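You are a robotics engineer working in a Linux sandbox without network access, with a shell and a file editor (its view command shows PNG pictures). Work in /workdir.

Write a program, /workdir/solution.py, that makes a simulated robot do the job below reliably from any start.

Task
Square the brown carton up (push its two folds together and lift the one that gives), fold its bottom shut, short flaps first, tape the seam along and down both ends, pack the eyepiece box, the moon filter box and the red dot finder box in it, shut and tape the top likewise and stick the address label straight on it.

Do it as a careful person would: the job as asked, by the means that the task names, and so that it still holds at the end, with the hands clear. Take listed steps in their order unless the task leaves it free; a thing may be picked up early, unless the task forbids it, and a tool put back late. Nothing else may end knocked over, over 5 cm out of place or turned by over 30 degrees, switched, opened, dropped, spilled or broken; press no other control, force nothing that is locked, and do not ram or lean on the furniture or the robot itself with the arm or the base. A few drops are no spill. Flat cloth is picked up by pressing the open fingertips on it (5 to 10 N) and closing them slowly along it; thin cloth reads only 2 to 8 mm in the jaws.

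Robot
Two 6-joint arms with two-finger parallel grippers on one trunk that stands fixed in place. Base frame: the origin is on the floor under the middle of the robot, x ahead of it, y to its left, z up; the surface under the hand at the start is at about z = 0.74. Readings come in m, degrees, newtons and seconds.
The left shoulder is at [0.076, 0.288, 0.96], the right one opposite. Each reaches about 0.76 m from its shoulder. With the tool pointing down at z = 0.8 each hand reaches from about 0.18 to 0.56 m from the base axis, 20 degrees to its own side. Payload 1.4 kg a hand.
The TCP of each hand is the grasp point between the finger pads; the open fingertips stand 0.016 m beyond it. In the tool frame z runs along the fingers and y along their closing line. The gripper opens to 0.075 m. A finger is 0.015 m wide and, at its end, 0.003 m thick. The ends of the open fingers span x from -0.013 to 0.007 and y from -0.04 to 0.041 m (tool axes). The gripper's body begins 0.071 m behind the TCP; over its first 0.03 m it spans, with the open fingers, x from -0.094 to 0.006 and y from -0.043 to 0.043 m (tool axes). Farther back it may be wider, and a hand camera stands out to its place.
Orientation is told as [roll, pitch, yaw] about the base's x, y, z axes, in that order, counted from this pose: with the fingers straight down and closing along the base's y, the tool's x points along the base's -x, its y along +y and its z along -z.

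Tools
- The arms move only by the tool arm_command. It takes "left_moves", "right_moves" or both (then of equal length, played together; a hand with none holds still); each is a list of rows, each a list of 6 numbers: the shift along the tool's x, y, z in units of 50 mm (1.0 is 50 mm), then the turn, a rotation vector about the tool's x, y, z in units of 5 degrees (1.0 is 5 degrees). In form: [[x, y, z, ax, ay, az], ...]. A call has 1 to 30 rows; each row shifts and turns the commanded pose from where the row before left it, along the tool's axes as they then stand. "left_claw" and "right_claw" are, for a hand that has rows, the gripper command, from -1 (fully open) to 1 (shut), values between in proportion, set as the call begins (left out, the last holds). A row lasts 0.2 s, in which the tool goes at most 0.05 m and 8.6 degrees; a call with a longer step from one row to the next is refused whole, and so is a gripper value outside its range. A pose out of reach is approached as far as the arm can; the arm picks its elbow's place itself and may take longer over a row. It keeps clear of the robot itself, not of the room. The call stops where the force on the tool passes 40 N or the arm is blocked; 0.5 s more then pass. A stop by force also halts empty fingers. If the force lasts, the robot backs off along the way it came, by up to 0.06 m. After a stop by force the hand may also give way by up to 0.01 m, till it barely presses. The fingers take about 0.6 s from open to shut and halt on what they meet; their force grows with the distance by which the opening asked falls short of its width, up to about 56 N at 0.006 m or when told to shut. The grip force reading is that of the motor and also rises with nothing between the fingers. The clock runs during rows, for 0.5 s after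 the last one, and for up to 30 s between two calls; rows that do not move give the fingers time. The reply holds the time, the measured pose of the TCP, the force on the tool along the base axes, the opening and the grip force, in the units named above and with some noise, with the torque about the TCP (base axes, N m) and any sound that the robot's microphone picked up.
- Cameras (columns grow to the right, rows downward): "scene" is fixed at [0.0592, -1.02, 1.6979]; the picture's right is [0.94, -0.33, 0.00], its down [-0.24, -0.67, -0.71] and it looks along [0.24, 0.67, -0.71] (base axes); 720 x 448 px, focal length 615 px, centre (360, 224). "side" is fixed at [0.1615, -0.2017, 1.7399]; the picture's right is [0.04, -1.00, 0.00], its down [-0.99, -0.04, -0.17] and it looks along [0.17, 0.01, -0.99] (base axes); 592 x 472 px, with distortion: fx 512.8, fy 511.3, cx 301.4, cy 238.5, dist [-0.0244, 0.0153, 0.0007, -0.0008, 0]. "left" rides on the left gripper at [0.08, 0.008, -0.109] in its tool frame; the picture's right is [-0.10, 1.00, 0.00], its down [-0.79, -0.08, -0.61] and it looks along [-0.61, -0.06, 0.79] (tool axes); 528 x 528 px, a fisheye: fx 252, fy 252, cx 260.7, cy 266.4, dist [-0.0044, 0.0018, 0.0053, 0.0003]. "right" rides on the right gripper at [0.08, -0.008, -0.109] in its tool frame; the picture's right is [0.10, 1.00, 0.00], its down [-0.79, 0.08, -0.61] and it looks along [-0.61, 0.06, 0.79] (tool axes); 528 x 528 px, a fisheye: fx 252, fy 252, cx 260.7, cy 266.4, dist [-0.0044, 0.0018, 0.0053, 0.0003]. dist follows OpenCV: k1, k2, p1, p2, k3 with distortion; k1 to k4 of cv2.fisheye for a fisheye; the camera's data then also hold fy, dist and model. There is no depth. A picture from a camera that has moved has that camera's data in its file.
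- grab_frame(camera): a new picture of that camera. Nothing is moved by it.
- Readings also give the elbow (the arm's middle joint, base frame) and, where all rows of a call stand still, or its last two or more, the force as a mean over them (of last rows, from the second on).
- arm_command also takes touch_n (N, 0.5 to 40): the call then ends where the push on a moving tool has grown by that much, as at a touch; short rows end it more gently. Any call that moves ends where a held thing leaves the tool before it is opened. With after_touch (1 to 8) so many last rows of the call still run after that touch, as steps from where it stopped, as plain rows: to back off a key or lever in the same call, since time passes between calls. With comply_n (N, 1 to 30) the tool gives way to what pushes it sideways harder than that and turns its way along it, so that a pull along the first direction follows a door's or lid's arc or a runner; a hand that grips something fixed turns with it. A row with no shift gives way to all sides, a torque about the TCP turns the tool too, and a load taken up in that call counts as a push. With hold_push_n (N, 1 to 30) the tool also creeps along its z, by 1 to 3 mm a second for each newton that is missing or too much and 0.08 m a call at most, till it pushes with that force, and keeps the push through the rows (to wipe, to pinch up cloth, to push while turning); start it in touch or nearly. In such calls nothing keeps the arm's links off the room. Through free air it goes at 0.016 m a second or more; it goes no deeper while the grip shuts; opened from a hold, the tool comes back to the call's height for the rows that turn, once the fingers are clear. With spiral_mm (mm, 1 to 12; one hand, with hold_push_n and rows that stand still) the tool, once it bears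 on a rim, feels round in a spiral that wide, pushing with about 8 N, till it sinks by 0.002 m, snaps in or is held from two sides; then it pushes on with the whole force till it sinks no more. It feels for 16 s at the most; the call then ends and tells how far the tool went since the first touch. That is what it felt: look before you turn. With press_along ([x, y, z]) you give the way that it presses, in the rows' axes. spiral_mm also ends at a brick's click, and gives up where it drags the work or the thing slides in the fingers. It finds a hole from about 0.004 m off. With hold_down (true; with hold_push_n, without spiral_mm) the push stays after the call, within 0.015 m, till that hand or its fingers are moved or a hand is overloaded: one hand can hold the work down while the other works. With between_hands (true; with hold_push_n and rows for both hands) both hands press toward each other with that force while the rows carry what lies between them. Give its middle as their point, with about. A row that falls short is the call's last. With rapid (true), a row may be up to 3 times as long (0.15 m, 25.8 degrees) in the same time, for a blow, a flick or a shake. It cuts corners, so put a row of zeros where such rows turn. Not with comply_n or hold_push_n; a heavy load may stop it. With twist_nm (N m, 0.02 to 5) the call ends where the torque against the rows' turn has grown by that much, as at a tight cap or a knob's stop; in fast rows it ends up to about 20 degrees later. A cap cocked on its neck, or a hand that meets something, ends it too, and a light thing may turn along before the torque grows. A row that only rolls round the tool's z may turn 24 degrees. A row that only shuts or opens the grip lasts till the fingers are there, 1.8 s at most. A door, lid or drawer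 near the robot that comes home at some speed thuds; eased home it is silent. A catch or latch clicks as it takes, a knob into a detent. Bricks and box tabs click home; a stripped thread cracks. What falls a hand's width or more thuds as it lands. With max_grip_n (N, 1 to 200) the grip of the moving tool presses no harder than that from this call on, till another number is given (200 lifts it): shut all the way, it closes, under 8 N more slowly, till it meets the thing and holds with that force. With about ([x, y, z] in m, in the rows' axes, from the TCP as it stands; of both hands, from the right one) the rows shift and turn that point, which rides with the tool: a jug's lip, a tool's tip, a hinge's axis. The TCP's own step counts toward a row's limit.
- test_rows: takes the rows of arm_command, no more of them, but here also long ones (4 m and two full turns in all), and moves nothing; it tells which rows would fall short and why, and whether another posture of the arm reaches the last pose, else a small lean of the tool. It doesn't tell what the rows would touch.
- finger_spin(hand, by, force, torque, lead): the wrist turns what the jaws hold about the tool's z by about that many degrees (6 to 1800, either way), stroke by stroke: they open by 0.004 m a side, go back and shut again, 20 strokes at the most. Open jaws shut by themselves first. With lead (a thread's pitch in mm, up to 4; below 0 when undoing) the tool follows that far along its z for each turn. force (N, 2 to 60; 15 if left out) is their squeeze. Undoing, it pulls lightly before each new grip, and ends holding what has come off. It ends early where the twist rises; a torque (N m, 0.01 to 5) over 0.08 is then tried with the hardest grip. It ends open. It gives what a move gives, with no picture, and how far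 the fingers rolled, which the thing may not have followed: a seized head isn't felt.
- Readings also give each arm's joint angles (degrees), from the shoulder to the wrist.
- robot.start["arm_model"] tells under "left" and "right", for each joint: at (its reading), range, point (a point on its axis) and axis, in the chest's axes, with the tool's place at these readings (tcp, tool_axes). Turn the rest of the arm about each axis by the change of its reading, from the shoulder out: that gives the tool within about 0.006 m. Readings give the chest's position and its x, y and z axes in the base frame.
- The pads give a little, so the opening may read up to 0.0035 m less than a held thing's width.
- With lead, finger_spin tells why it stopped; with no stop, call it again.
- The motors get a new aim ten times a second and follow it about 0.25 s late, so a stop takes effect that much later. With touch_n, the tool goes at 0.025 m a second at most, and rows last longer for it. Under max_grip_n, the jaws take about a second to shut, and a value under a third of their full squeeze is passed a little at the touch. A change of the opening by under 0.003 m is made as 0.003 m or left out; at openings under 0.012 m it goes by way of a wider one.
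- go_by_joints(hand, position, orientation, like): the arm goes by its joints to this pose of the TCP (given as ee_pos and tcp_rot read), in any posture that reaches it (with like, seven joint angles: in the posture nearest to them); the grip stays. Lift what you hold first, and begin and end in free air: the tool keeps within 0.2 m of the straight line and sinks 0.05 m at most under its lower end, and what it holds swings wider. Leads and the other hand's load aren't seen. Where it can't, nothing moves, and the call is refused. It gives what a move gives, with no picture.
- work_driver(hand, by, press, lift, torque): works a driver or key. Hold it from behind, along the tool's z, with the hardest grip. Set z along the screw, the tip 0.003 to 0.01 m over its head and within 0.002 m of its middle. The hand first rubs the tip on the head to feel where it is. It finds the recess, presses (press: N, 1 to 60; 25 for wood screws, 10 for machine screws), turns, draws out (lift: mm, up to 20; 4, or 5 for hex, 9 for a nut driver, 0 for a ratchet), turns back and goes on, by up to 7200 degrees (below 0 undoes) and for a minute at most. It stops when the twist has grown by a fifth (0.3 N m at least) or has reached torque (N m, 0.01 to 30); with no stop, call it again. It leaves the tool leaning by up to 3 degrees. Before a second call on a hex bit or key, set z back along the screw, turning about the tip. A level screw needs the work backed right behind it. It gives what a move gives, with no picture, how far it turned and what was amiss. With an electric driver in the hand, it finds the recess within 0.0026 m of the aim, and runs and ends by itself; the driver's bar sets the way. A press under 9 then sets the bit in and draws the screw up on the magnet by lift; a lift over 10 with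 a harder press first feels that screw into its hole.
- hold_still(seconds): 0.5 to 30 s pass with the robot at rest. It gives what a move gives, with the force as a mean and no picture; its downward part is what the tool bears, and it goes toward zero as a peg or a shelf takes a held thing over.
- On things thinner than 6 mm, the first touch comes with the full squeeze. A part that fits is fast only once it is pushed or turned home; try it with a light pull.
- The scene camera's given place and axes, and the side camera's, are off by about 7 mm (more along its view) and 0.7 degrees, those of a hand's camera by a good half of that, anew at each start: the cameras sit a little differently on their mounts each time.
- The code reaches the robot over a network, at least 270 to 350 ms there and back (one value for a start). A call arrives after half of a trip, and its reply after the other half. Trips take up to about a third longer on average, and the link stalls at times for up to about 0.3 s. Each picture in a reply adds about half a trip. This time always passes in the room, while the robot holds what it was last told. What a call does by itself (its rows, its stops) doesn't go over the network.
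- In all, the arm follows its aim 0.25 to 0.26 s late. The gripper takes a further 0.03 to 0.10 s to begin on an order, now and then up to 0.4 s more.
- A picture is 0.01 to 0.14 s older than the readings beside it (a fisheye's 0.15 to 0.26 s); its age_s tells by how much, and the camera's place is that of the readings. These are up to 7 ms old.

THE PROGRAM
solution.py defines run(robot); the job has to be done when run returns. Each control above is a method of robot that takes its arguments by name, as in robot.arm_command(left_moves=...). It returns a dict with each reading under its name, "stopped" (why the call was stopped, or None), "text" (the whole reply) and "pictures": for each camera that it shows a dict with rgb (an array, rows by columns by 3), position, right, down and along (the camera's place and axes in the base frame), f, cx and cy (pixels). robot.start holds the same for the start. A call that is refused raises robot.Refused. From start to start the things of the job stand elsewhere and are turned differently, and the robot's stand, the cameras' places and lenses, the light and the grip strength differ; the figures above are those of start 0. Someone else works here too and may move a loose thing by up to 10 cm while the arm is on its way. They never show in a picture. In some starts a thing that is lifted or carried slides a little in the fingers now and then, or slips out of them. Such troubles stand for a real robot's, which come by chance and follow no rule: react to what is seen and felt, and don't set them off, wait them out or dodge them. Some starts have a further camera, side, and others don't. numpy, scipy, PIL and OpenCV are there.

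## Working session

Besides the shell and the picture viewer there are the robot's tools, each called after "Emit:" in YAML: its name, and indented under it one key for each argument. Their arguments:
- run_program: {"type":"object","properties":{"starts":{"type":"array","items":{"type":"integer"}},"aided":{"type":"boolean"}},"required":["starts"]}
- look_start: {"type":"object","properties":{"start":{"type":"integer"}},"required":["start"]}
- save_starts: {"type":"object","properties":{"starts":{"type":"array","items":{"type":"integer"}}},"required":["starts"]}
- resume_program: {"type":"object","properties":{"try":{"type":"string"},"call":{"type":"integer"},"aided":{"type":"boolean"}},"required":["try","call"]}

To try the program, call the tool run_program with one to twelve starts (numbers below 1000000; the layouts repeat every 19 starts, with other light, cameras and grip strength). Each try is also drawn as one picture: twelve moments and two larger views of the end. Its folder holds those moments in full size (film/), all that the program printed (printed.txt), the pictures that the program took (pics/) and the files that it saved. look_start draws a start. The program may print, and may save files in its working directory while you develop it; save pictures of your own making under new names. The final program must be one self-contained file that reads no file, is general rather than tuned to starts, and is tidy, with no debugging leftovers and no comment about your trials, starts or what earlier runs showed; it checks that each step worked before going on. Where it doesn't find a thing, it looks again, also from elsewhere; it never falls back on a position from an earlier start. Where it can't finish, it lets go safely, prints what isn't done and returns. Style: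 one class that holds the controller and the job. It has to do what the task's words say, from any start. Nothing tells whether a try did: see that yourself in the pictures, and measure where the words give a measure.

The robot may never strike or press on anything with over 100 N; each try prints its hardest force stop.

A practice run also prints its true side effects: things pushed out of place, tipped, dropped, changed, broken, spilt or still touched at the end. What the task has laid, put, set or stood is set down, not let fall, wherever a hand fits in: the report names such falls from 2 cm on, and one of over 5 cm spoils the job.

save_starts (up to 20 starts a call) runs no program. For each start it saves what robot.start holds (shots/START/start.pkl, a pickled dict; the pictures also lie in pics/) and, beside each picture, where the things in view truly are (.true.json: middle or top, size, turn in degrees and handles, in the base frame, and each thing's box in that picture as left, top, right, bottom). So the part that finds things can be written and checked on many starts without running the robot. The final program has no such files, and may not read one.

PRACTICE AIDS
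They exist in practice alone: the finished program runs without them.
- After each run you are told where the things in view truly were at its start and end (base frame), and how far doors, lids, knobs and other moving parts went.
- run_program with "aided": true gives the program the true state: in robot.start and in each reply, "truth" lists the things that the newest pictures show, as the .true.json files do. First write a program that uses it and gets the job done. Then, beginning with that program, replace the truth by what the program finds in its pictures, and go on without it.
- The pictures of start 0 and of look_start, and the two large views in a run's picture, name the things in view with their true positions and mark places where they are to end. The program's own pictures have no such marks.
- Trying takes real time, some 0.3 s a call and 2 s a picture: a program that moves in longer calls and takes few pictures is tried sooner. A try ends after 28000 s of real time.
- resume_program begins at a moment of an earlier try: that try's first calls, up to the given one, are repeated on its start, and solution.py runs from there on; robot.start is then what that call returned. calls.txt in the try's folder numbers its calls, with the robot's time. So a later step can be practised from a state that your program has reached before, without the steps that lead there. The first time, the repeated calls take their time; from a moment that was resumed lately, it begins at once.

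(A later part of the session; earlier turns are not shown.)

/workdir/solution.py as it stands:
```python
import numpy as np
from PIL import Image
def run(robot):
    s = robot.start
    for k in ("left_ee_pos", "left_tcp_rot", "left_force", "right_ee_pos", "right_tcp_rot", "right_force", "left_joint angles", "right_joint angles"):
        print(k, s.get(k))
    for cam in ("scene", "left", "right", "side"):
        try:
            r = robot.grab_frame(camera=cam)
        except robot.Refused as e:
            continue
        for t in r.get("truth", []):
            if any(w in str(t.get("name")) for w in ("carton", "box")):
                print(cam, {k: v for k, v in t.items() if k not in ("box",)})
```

```bash
cd /workdir; cp /tmp/sol_082.py solution.py; cat tools/t.sh tools/s.sh; sed -n 1,200p dev/devjob.py | cut -c1-200
```

```text
#!/bin/sh
# t.sh RUN_start FROM TO : trace lines between two call numbers
awk -v a=$2 -v b=$3 '{ if (match($0,/^\[[0-9]+\]/)) n=substr($0,2,RLENGTH-2)+0; if (n>=a && n<=b) print }' /workdir/runs/$1/trace.txt | sed 's/ w0//g; s/-0\b/0/g' | cut -c1-${4:-190}
#!/bin/sh
# s.sh RUN_start [FROM TO] : only the summary lines of a trace
awk -v a=${2:-0} -v b=${3:-9999} '{ if (match($0,/^\[[0-9]+\]/)) n=substr($0,2,RLENGTH-2)+0; else if (n>=a && n<=b) print }' /workdir/runs/$1/trace.txt | grep -v "heard: rip" | sed -E "s/'//g; s/: /:/g; s/ guess.*//; s/\{.*(lB|fB|bB|rB|lT|fT|bT|rT).*\}/&/; s/cpu.*//; s/  +/ /g" | cut -c1-${4:-130}
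"""Development wrapper: logging, saved views, checkpoints."""
import sys, os, pickle, time, json, resource
sys.path.insert(0,'/workdir/dev')
from job import *
np.set_printoptions(precision=3,suppress=True,linewidth=200)
def mm(v,k=1000): return ','.join(f'{x*k:.0f}' for x in np.ravel(v))
import ctypes,fcntl,gc
LIBC=ctypes.CDLL(None); HELD=[]
def release():
    LIBC.malloc_trim(0)
    while HELD: HELD.pop().close()
def acquire():
    fs=[open(f'/tmp/lock{i}','w') for i in range(3)]
    for f in fs:
        try: fcntl.flock(f,fcntl.LOCK_EX|fcntl.LOCK_NB); HELD.append(f); return
        except OSError: pass
    f=fs[os.getpid()%3]; fcntl.flock(f,fcntl.LOCK_EX); HELD.append(f)
class Dev(Job):
    def __init__(s,robot):
        s.fake=type(robot).__name__=='Fake'; s.n=0; s.T={}; s.last={}; s.t0=time.process_time(); s.w0=time.time(); s.stage=None; s.scores=[]
        s.resumed=robot.start.get('time',1)>0.01 and os.path.exists('/workdir/dev/resume.txt')
        if s.resumed:
            tr,n=open('/workdir/dev/resume.txt').read().split(); s.__dict__.update(pickle.load(open(f'/workdir/runs/{tr}/state{n}.pkl','rb'))); s.robot=robot; s.last={}
            s.fake=type(robot).__name__=='Fake'; s.t0=time.process_time(); s.w0=time.time()
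            if 'left_ee_pos' in robot.start: s.reading=robot.start
            [s.__dict__.setdefault(k,v) for k,v in dict(load=None,begun=(),failed=(),misses=[],chosen={},fallen=set()).items()]
        else: super().__init__(robot)
        s.absorb(s.reading); s.changes()
    def absorb(s,r):
        s.seen=[]
        for t in r.get('truth') or []: k=t['name'].replace('brown carton ',''); s.T[k]=t; s.seen.append(k)
    def call(s,control,**k):
        if not s.fake: release()
        if control=='arm_command' and s.__dict__.pop('looked',0): gc.collect()
        if control=='grab_frame': s.looked=1
        try: r=super().call(control,**k)
        finally:
            if not s.fake and control=='grab_frame' and k['camera']=='scene' and s.n<20: acquire()
        s.n+=1; s.absorb(r)
        if not s.fake:
            with open('log.pkl','ab') as f: pickle.dump((s.n,control,dict(s.aim),{k:v for k,v in r.items() if k!='pictures'}),f)
            if control=='arm_command':
                s.note(s.state(),False)
                for l in r['text'].split('\n'):
                    if not l.startswith(('time','left_','right_','chest','left joints allow','right joints allow','stops so far')): s.note('     > '+l[:200],'rip' not in l)
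        return r
    def note(s,txt,show=True):
        if show and (s.fake or txt.startswith(('UNFIN','CRASH','  label'))): print(txt)
        if not s.fake:
            with open('trace.txt','a') as f: f.write(txt+'\n')
    def caller(s):
        f=sys._getframe(1); o=[]
        while f: o.append(f.f_code.co_name); f=f.f_back
        return [n for n in o if n not in('caller','state','call','move','follow','carry_on','<genexpr>','withdraw','begin','approach','<dictcomp>')][0][:6]
    def state(s):
        o=f'[{s.n}] {s.reading["time"]:.0f} {s.caller()}'
        for h in HANDS:
            a=s.arm(h); e=forward(h,s.read_joints(h)).tcp-forward(h,s.aim[h]).tcp
            o+=f' |{h[0]} {mm(a.tcp)} e{mm(e)} F{mm(s.reading[h+"_force"],1)} w{s.reading[h+"_grip_width"]*1000:.0f}'
        for h in HANDS:
            H=s.hands[h].held; nm=H and (H.parts is gun_parts and 'red tape gun' or H.colour is None and 'address label' or [k for k,v in GOODS.items() if v[1]==H.colour][:1] and [k for k,v in GOODS.i
            if nm and nm in s.seen:
                a=s.arm(h); t=s.T[nm]; o+=' held '+mm((vec(*t['centre'])-a.tcp)@a.axes-H.centre)
                if 'handles' in t: o+=' hd '+mm((vec(*t['handles'][0])-a.tcp)@a.axes-H.centre-H.axes@vec(-.093,-.018,0))
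        return o+' '+s.changes()
    def changes(s):
        o=[]
        for k in s.seen:
            t=s.T[k]
            if k in('inside','back wall') or 'centre' not in t: continue
            v=(round(t['now']),) if 'now' in t else (*[round(x*1000) for x in t['centre']],round(t.get('yaw',0)),t.get('tilt',0))
            n='W' if k.endswith('wall') else (k[0]+k.split()[1][0].upper() if 'now' in t else {'brown carton':'C','red tape gun':'G'}.get(k,k[:5]))
            key=n if n=='W' else k
            if key not in s.last: s.last[key]=v
            if max(abs(a-b) for a,b in zip(v,s.last[key]))>1: o.append(n+'='+','.join(map(str,v))); s.last[key]=v
        return ' '.join(o)
    def view(s,camera):
        v=super().view(camera)
        if not s.fake:
            os.makedirs('my',exist_ok=True); p=dict(s.reading['pictures'][camera]); cv2.imwrite(f'my/{s.n:03d}_{camera}.png',p.pop('rgb')[...,::-1])
            pickle.dump((p,v.joints,v.readings,{k:s.T[k] for k in s.seen},s.things),open(f'my/{s.n:03d}_{camera}.pkl','wb'))
        return v
    def mark(s,stage):
        s.stage=stage; s.note(f'== {s.n} {stage} t={s.reading["time"]:.0f} cpu={time.process_time()-s.t0:.0f} wall={time.time()-s.w0:.0f} mem={resource.getrusage(0).ru_maxrss//1024}/{rss()}')
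        s.save()
    def save(s):
        import ctypes; ctypes.CDLL('libc.so.6').malloc_trim(0)
        if s.fake and isinstance(s.stage,int): os.makedirs('/tmp/dry',exist_ok=True); pickle.dump(s,open(f'/tmp/dry/{s.robot.n}_{s.stage}.pkl','wb'))
        if not s.fake: pickle.dump({k:({a:b for a,b in v.items() if a!='pictures'} if k=='reading' else v) for k,v in s.__dict__.items() if k not in('robot','located')},open(f'state{s.n}.pkl','wb'))
    def truth_carton(s):
        """centre, yaw and angles from the aided truth"""
        T=s.T; g=lambda k:vec(*T[k]['centre']); c=(g('brown carton')+g('back wall'))/2
        return c,T['brown carton']['yaw'],T['left wall']['now']
    def track(s,*g,**k):
        if s.fake:
            s.carton=g[0]; s.look(g[0].centre+.03*Z,k.get('sides',SIDES),k.get('away',.21)); return
        s.scores=[]
        try: return super().track(*g,**k)
        finally:
            try:
                c,yaw,W=s.truth_carton(); t=s.carton; fl={k[0]+k.split()[1][0].upper():round(v['now']) for k,v in s.T.items() if 'flap' in k and abs(v['now'])>4}
                s.note(f'  track {s.n} sc{mm(s.scores,100)} at {mm(t.centre)} y{t.yaw:.0f} err {mm(t.centre-c)} y{wrapped(t.yaw-yaw,180):.1f} W{t.state[6]:.0f}/{W:.0f} fl {mm(t.state[7:11],1)} {fl} gu
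            except Exception as e: s.note(f'  track ? {e!r}')
            s.save()
    def find(s,name,hand):
        if s.fake:
            s.look(s.things[name].centre,{hand:SIDES[hand]},.17); g=s.gun_home or s.things['gun']
            class L:
                def odd(_,p,b): q=(p-g.centre)[:,:2]-(.09,-.15); q[:,0]=np.minimum(q[:,0],0); return p[abs(norm(q)-.035)<.002]
            return L()
        try: return super().find(name,hand)
        finally: s.cmp('find',name); s.save()
    def aim_at(s,name,reach):
        if s.fake: s.settle({reach:reach.steps[0]}); return s.things[name]
        r=None
        try: r=super().aim_at(name,reach); return r
        finally: s.cmp(f'stayed {r is not None}',name,f' aim {mm((s.located[0].centre-s.things[name].centre)[:2])} y{s.located[0].yaw-s.things[name].yaw:.0f}')
    def stow(s,name):
        if s.fake:
            s.find(name,LEFT); s.lower_in(name); s.track(s.carton,sides={LEFT:Z}); s.misses.append(ZERO); del s.things[name]; return
        try: super().stow(name)
        finally:
            c,yaw,W=s.truth_carton(); A=turn(Z,s.carton.yaw+wrapped(yaw-s.carton.yaw,180)); t=s.T[name]
            s.note(f"  stowed {s.n} {name[:3]} sc{s.located[1]*100:.0f} seen {mm(s.misses[-1][:2]) if s.misses else ''} true {mm(((vec(*t['centre'])-c)@A)[:2])} z{(t['centre'][2]-TABLE)*1000:.0f} y{wr
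    def cmp(s,what,name,more=''):
        t=s.things[name]; T=s.T.get({'gun':'red tape gun','feeder':'address label'}.get(name,name))
        s.note(f'  {what} {s.n} {name[:4]} sc{s.located[1]*100:.0f} at {mm(t.centre)} y{t.yaw:.0f}'+(f' err {mm(t.centre-T["centre"])} y{wrapped(t.yaw-T["yaw"],180):.1f}' if T else '')+more)
    def grip(s,hand,*a):
        r=super().grip(hand,*a)
        if s.fake and hand.held: s.reading[hand.name+'_grip_width']=r=hand.width
        return r
    def check_hold(s):
        if not s.fake: super().check_hold()
    def find_carton(s,*a):
        r=super().find_carton(*a); s.scores.append(r[1]); return r
    def sight(s,views):
        t=super().sight(views); loc=t.locate
        def locate(*a,**k): r=loc(*a,**k); s.located=r; return r
        t.locate=locate; return t
    def taped(s):
        if s.fake: s.track(s.carton); return True
        red=Sight.redder; L=[]
        def spy(*a): L.append(red(*a)); return 1
        Sight.redder=spy; c=s.carton
        try: super().taped()
        finally: Sight.redder=red
        s.note('  taped '+mm(L,100)); return min(L)>.2
    def label_stayed(s,sight):
        if s.fake: return False
        r=super().label_stayed(sight); s.note(f'  shows {r}'); return r
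    def check_label(s):
        if s.fake: return
        try: super().check_label()
        finally:
            t=s.T['address label'] if 'address label' in s.T else None; l,sc=s.located
            s.note(f'  label sc{sc:.2f} skew {wrapped(l.yaw-s.carton.yaw-90,180):.1f} at {mm((l.centre-s.carton.centre)@s.carton.axes)}'+(f' true skew {wrapped(t["yaw"]-s.T["brown carton"]["yaw"]-90,1
    def survey(s):
        if s.fake:
            s.things.update(pickle.load(open('/workdir/dev/layouts.pkl','rb'))[s.robot.n%19]); c=s.things['sign'].centre+vec(-.385,.63,0)
            s.things.update(table=Thing(table_parts,c),wall=Thing(wall_parts,c)); return
        try: super().survey()
        finally:
            o='  survey'
            for k,n in(('eyepiece box',)*2,('gun','red tape gun'),('feeder','address label')):
                if n in s.T and k in s.things: o+=f' {k[:3]} {mm(s.things[k].centre[:2]-s.T[n]["centre"][:2])} y{wrapped(s.things[k].yaw-s.T[n]["yaw"],180):.0f}'
            if 'carton' in s.things: o+=f' car {mm((s.carton.centre-s.truth_carton()[0])[:2])} sign {mm(s.things["sign"].centre[:2])}'
            s.note(o)
    def inject(s,what):
        if s.fake or not os.path.exists('/workdir/dev/inject.json'): return False
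        key=(what,s.stage); done=s.__dict__.setdefault('injected',set())
        if what in json.load(open('/workdir/dev/inject.json')).get(os.getcwd().split('start')[-1],'') and key not in done: done.add(key); s.note('INJECT '+what); return True
    def fold_short_flaps(s):
        if s.inject('spread'): s.bring_to_station(); s.spread()
        super().fold_short_flaps()
    def bring_within_reach(s,end):
        if s.inject('shift'): s.shift(s.carton.changed(slice(4),s.carton.state[:4]+(-.02 if s.carton.centre[0]>.42 else .02,-.02,0,8)))
        super().bring_within_reach(end)
    def shift(s,t):
        s.note(f"  shift from {mm(s.carton.centre)} y{s.carton.yaw:.0f}"); super().shift(t)
    def begin(s,*reaches):
        d=lambda r:'-' if r.axes is None else f'{r.hand.name[0]}{r.cost:.1f}/t{np.degrees(np.arccos(-r.axes[2,2])):.0f}a{np.degrees(np.arctan2(-r.axes[1,2],-r.axes[0,2])):.0f}c{np.degrees(np.arctan2(r
        s.note(f'  {s.n} {s.caller()} '+' '.join(map(d,reaches)),99>max(r.cost for r in reaches)>(4 if s.fake else 7))
        super().begin(*reaches)
    def face(s,*a):
        n=s.n; super().face(*a)
        if s.n==n: s.note(f'UNFIN no look {n} {s.caller()}')
    def follow(s,steps,*a,**k):
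        if s.fake: steps={r:[x._replace(force=ZERO) for x in (p[:1] if s.caller()=='push_f' and len(p)==2 else p)] for r,p in steps.items()}
        return super().follow(steps,*a,**k)
    def go(s,first=None,last=99):
        """steps by index, from the one after the saved stage"""
        S=s.steps(); first=(s.stage+1 if isinstance(s.stage,int) else 0) if first is None else first
        for i in range(first,min(last+1,len(S))):
            try:
                if not s.do(*S[i]): s.note(f'UNFINISHED {i} {S[i][0]}'); return False
            except Exception as e:
                import traceback; s.note(traceback.format_exc(),False); s.note(f'CRASH {i}: {e!r} at '+' < '.join(f'{f.name}:{f.lineno}' for f in traceback.extract_tb(e.__traceback__)[::-1][:4])); ret
            s.mark(i)
        return True
```

```bash
cd /workdir; for r in runs/079_* runs/080_* runs/081_*; do [ -f $r/trace.txt ] && echo "$(basename $r) $(grep ' stowed ' $r/trace.txt | sed -E 's/ +stowed [0-9]+ //; s/sc[0-9]+ //' | tr '\n' '|')"; done | cut -c1-260
```

```text
079_start127 eye seen 4,-24 true 9,-21 z26 y1 t0|moo seen -54,-44 true -50,-42 z20 y-1 t0|red seen -54,-44 true 260,-113 z29 y1 t0|red seen 2,3 true 4,-12 z68 y-1 t0|
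079_start128 eye seen  true 241,-131 z31 y-27 t0|eye seen  true 241,-131 z31 y-27 t0|eye seen  true 241,-131 z31 y-27 t0|eye seen 8,-28 true 10,-23 z26 y2 t0|moo seen -46,-33 true -48,-38 z20 y-2 t0|red seen 4,-17 true 6,-11 z68 y-1 t0|
079_start135 eye seen 1,-19 true 5,-27 z26 y0 t0|moo seen -55,-40 true -54,-49 z20 y0 t0|red seen -5,-14 true -1,-20 z68 y0 t0|
079_start136 
079_start141 
079_start144 eye seen 8,24 true 9,23 z26 y1 t0|moo seen 8,24 true -46,41 z20 y-3 t0|moo seen -43,39 true -46,41 z20 y-3 t0|red seen 7,11 true 7,13 z68 y1 t0|
079_start145 eye seen 2,-26 true 4,-23 z26 y1 t0|moo seen -49,-47 true -54,-46 z20 y-3 t0|red seen -3,-18 true 1,-15 z68 y0 t0|
079_start146 eye seen 6,-25 true 10,-20 z28 y2 t5|moo seen -50,-43 true -50,-43 z20 y1 t0|red seen -2,-36 true 3,-14 z69 y1 t5|
079_start147 eye seen  true 238,-129 z31 y-27 t0|eye seen  true 238,-129 z31 y-27 t0|eye seen  true 238,-129 z31 y-27 t0|eye seen  true 238,-129 z31 y-27 t0|eye seen  true 238,-129 z31 y-27 t0|eye seen  true 238,-129 z31 y-27 t0|eye seen  true 238,-129 z31 y-2
079_start148 eye seen -4,-28 true 1,-28 z26 y1 t0|moo seen -4,-28 true 273,-37 z21 y-28 t0|moo seen -4,-28 true 273,-37 z21 y-28 t0|moo seen -4,-28 true 273,-37 z21 y-28 t0|moo seen -4,-28 true 273,-37 z21 y-28 t0|moo seen -4,-28 true 273,-37 z21 y-28 t0|moo s
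079_start149 eye seen 1,-20 true 5,-26 z26 y0 t0|moo seen -53,-44 true -51,-42 z20 y1 t0|red seen -2,-21 true 4,-17 z68 y-1 t0|
079_start150 eye seen -1,-21 true 4,-25 z26 y0 t0|moo seen -58,-39 true -57,-46 z20 y3 t0|red seen -58,-39 true 242,-1 z29 y11 t0|red seen 0,-19 true 1,-18 z68 y0 t0|
080_start151 eye seen 1,-28 true 8,-30 z26 y-2 t0|moo seen -62,-44 true -54,-46 z20 y0 t0|red seen -5,-33 true 5,-20 z68 y0 t0|
080_start152 
080_start153 
080_start155 eye seen 6,-23 true 7,-20 z26 y-1 t0|moo seen -48,-35 true -52,-34 z20 y-2 t0|red seen 6,-10 true 6,-10 z68 y2 t0|
080_start157 eye seen 4,-24 true 3,-23 z26 y-1 t0|moo seen -52,-40 true -55,-41 z20 y-1 t0|red seen 0,-42 true 0,-21 z68 y0 t0|
080_start158 eye seen 5,-25 true 7,-21 z26 y1 t0|moo seen -50,-44 true -53,-39 z20 y-1 t0|red seen 5,-20 true 5,-13 z68 y1 t0|
080_start159 eye seen 3,-27 true 4,-23 z26 y0 t0|moo seen -57,-45 true -59,-43 z20 y0 t0|red seen 5,-39 true 5,-14 z68 y1 t0|
080_start162 eye seen 8,-27 true 10,-24 z26 y2 t0|moo seen -45,-42 true -49,-40 z20 y1 t0|red seen 6,-13 true 6,-11 z68 y-2 t0|
080_start163 eye seen 10,23 true 8,27 z26 y2 t0|moo seen 10,23 true -50,45 z20 y1 t0|moo seen -51,43 true -50,45 z20 y1 t0|red seen 6,13 true 8,13 z68 y0 t0|
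080_start166 eye seen 4,-26 true 7,-23 z26 y3 t0|moo seen -53,-47 true -53,-45 z20 y0 t0|red seen 11,-50 true 10,-15 z68 y1 t0|
080_start167 eye seen 5,-36 true 7,-27 z26 y-1 t0|moo seen 5,-36 true -54,-39 z20 y-3 t0|moo seen -53,-35 true -54,-39 z20 y-3 t0|red seen 4,-18 true 5,-17 z68 y-2 t0|
080_start169 eye seen 4,-25 true 6,-26 z26 y0 t0|moo seen -56,-41 true -57,-44 z20 y-1 t0|red seen 2,-18 true 4,-17 z68 y0 t0|
081_start171 eye seen -8,-29 true 10,-30 z27 y4 t5|moo seen -18,-45 true -58,-50 z20 y1 t0|red seen -23,-21 true -8,-23 z68 y3 t5|
081_start172 eye seen -7,27 true 6,25 z26 y0 t0|moo seen -7,27 true -58,47 z20 y-4 t0|moo seen -6,43 true -58,47 z20 y-4 t0|red seen -6,43 true 8,10 z116 y-1 t13|red seen -6,43 true 7,15 z127 y-2 t13|red seen -6,43 true 7,12 z117 y-2 t13|red seen -6,43 true 7,
081_start173 eye seen -10,-25 true 6,-30 z27 y0 t4|moo seen -17,-41 true -54,-48 z20 y2 t0|red seen -17,-19 true 1,-19 z69 y1 t4|
081_start175 eye seen -8,-25 true 12,-23 z28 y-1 t5|moo seen -9,-39 true -47,-39 z20 y0 t0|red seen -13,-14 true 6,-12 z69 y0 t5|
081_start176 eye seen -6,22 true 13,20 z28 y-5 t5|moo seen -6,22 true -46,42 z20 y-1 t0|moo seen -4,41 true -46,42 z20 y-1 t0|red seen -11,12 true 5,10 z69 y-3 t5|
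081_start178 eye seen -4,-25 true 14,-22 z28 y1 t5|moo seen -4,-46 true -48,-41 z20 y0 t0|red seen -10,-15 true 3,-8 z69 y0 t5|
081_start179 eye seen  true 157,-240 z22 y-27 t0|eye seen -6,-32 true 8,-26 z26 y3 t0|moo seen -8,-31 true -50,-38 z20 y-1 t0|red seen -8,-43 true 2,-19 z68 y-1 t0|
081_start180 eye seen  true 15,22 z28 y-5 t5|eye seen 7,9 true 15,22 z28 y-5 t5|moo seen 7,9 true -43,43 z20 y-1 t0|moo seen 0,40 true -43,43 z20 y-1 t0|red seen 1,8 true 19,9 z70 y-2 t5|
081_start183 eye seen -4,-24 true 12,-23 z28 y0 t5|moo seen -7,-43 true -47,-43 z20 y-1 t0|red seen -2,-16 true 8,-15 z69 y0 t5|
081_start184 eye seen 1,-30 true 15,-22 z28 y1 t6|moo seen -6,-40 true -48,-35 z20 y-4 t0|red seen -0,-19 true 13,-12 z70 y3 t6|
081_start187 eye seen -4,-21 true 10,-21 z27 y1 t5|moo seen -13,-47 true -56,-44 z20 y1 t0|red seen -3,-20 true 7,-18 z69 y2 t5|
081_start188 eye seen -3,-37 true 11,-37 z28 y1 t5|moo seen -5,-39 true -47,-40 z20 y1 t0|red seen -6,-14 true 8,-13 z69 y2 t5|
```

```bash
cd /workdir; ls -d /tmp/src_* /tmp/sol_* 2>/dev/null; ls runs/080_start151 | grep -v state | head -20; for f in /tmp/src_*/g_job.py /tmp/sol_*.py runs/080_start151/*.py; do echo $f; grep -A4 "def stowage" $f | tail -3; done 2>/dev/null | cut -c1-200; grep -h -A1 "^STOWAGE" /tmp/src_*/e_strokes.py | cut -c1-160
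```

```text
/tmp/sol_082.py
/tmp/src_066
/tmp/src_067
/tmp/src_070
/tmp/src_071
/tmp/src_074
/tmp/src_075
/tmp/src_076
/tmp/src_077
/tmp/src_078
/tmp/src_079
/tmp/src_081
calls.txt
film
film.png
log.pkl
my
pics
printed.txt
solution.py
trace.txt
/tmp/src_066/g_job.py
/tmp/src_067/g_job.py
/tmp/src_070/g_job.py
/tmp/src_071/g_job.py
/tmp/src_074/g_job.py
        (along, *rest), offset = STOWAGE[name], self.packed[0][0] if self.packed else 0
        return along + np.clip(0.7 * offset, -0.005, 0.006), *rest

/tmp/src_075/g_job.py
        (along, *rest), offset = STOWAGE[name], self.packed[0][0] if self.packed else 0
        return along + np.clip(0.7 * offset, -0.005, 0.006), *rest

/tmp/src_076/g_job.py
        (along, *rest), offset = STOWAGE[name], self.packed[0][0] if self.packed else 0
        return along + np.clip(0.7 * offset, -0.005, 0.006), *rest

/tmp/src_077/g_job.py
        (along, *rest), offset = STOWAGE[name], self.packed[0][0] if self.packed else 0
        return along + np.clip(0.7 * offset, -0.005, 0.006), *rest

/tmp/src_078/g_job.py
        (along, *rest), offset = STOWAGE[name], self.packed[0][0] if self.packed else 0
        return along + np.clip(0.7 * offset, -0.005, 0.006), *rest

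/tmp/src_079/g_job.py
        (along, *rest), offset = STOWAGE[name], self.packed[0][0] if self.packed else 0
        return along + np.clip(0.7 * offset, -0.005, 0.006), *rest

/tmp/src_081/g_job.py
        (along, *rest), miss = STOWAGE[name], self.misses[0][0] if self.misses else 0
        return along + np.clip(0.7 * miss, -0.007, 0.004), *rest

/tmp/sol_082.py
        (along, *rest), miss = STOWAGE[name], self.misses[0][0] if self.misses else 0
        return along + np.clip(0.7 * miss, -0.007, 0.004), *rest

runs/080_start151/solution.py
STOWAGE = {"red dot finder box": (-0.027, 0.011, FLOOR), "eyepiece box": (0.024, 0.023, FLOOR),
           "moon filter box": (0, 0.026, FLOOR + 0.044)}
--
STOWAGE = {"red dot finder box": (-0.027, 0.011, FLOOR), "eyepiece box": (0.024, 0.023, FLOOR),
           "moon filter box": (0, 0.026, FLOOR + 0.044)}
--
STOWAGE = {"red dot finder box": (-0.027, 0.011, FLOOR), "eyepiece box": (0.024, 0.023, FLOOR),
           "moon filter box": (0, 0.026, FLOOR + 0.044)}
--
STOWAGE = {"red dot finder box": (-0.027, 0.011, FLOOR), "eyepiece box": (0.024, 0.023, FLOOR),
           "moon filter box": (0, 0.026, FLOOR + 0.044)}
--
STOWAGE = {"eyepiece box": (0.005, 0.023, 0.012, [0]), "moon filter box": (-0.051, 0.041, 0.023, [0, 6, 12, 18]),
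           "red dot finder box": (0, 0.015, 0.051, [0])}
--
STOWAGE = {"eyepiece box": (0.005, 0.023, 0.012, [0]), "moon filter box": (-0.051, 0.041, 0.023, [0, 6, 12, 18]),
           "red dot finder box": (0, 0.015, 0.051, [0])}
--
STOWAGE = {"eyepiece box": (0.005, 0.023, 0.012, [0]), "moon filter box": (-0.051, 0.041, 0.023, [0, 6, 12, 18]),
           "red dot finder box": (0, 0.015, 0.051, [0])}
--
STOWAGE = {"eyepiece box": (0.005, 0.023, 0.012, [0]), "moon filter box": (-0.051, 0.041, 0.023, [0, 6, 12, 18]),
           "red dot finder box": (0, 0.015, 0.051, [0])}
--
STOWAGE = {"eyepiece box": (0.005, 0.023, 0.012, [0]), "moon filter box": (-0.051, 0.041, 0.023, [0, 6, 12, 18]),
           "red dot finder box": (0, 0.015, 0.051, [0])}
--
STOWAGE = {"eyepiece box": (0.005, 0.023, 0.012, [0]), "moon filter box": (-0.051, 0.041, 0.023, [0, 6, 12, 18]),
           "red dot finder box": (0, 0.015, 0.051, [0])}
--
STOWAGE = {"eyepiece box": (0.012, 0.023, 0.013, [0]), "moon filter box": (-0.04, 0.041, 0.023, [0, 6, 12, 18]),
           "red dot finder box": (0.011, 0.015, 0.053, [0])}
```

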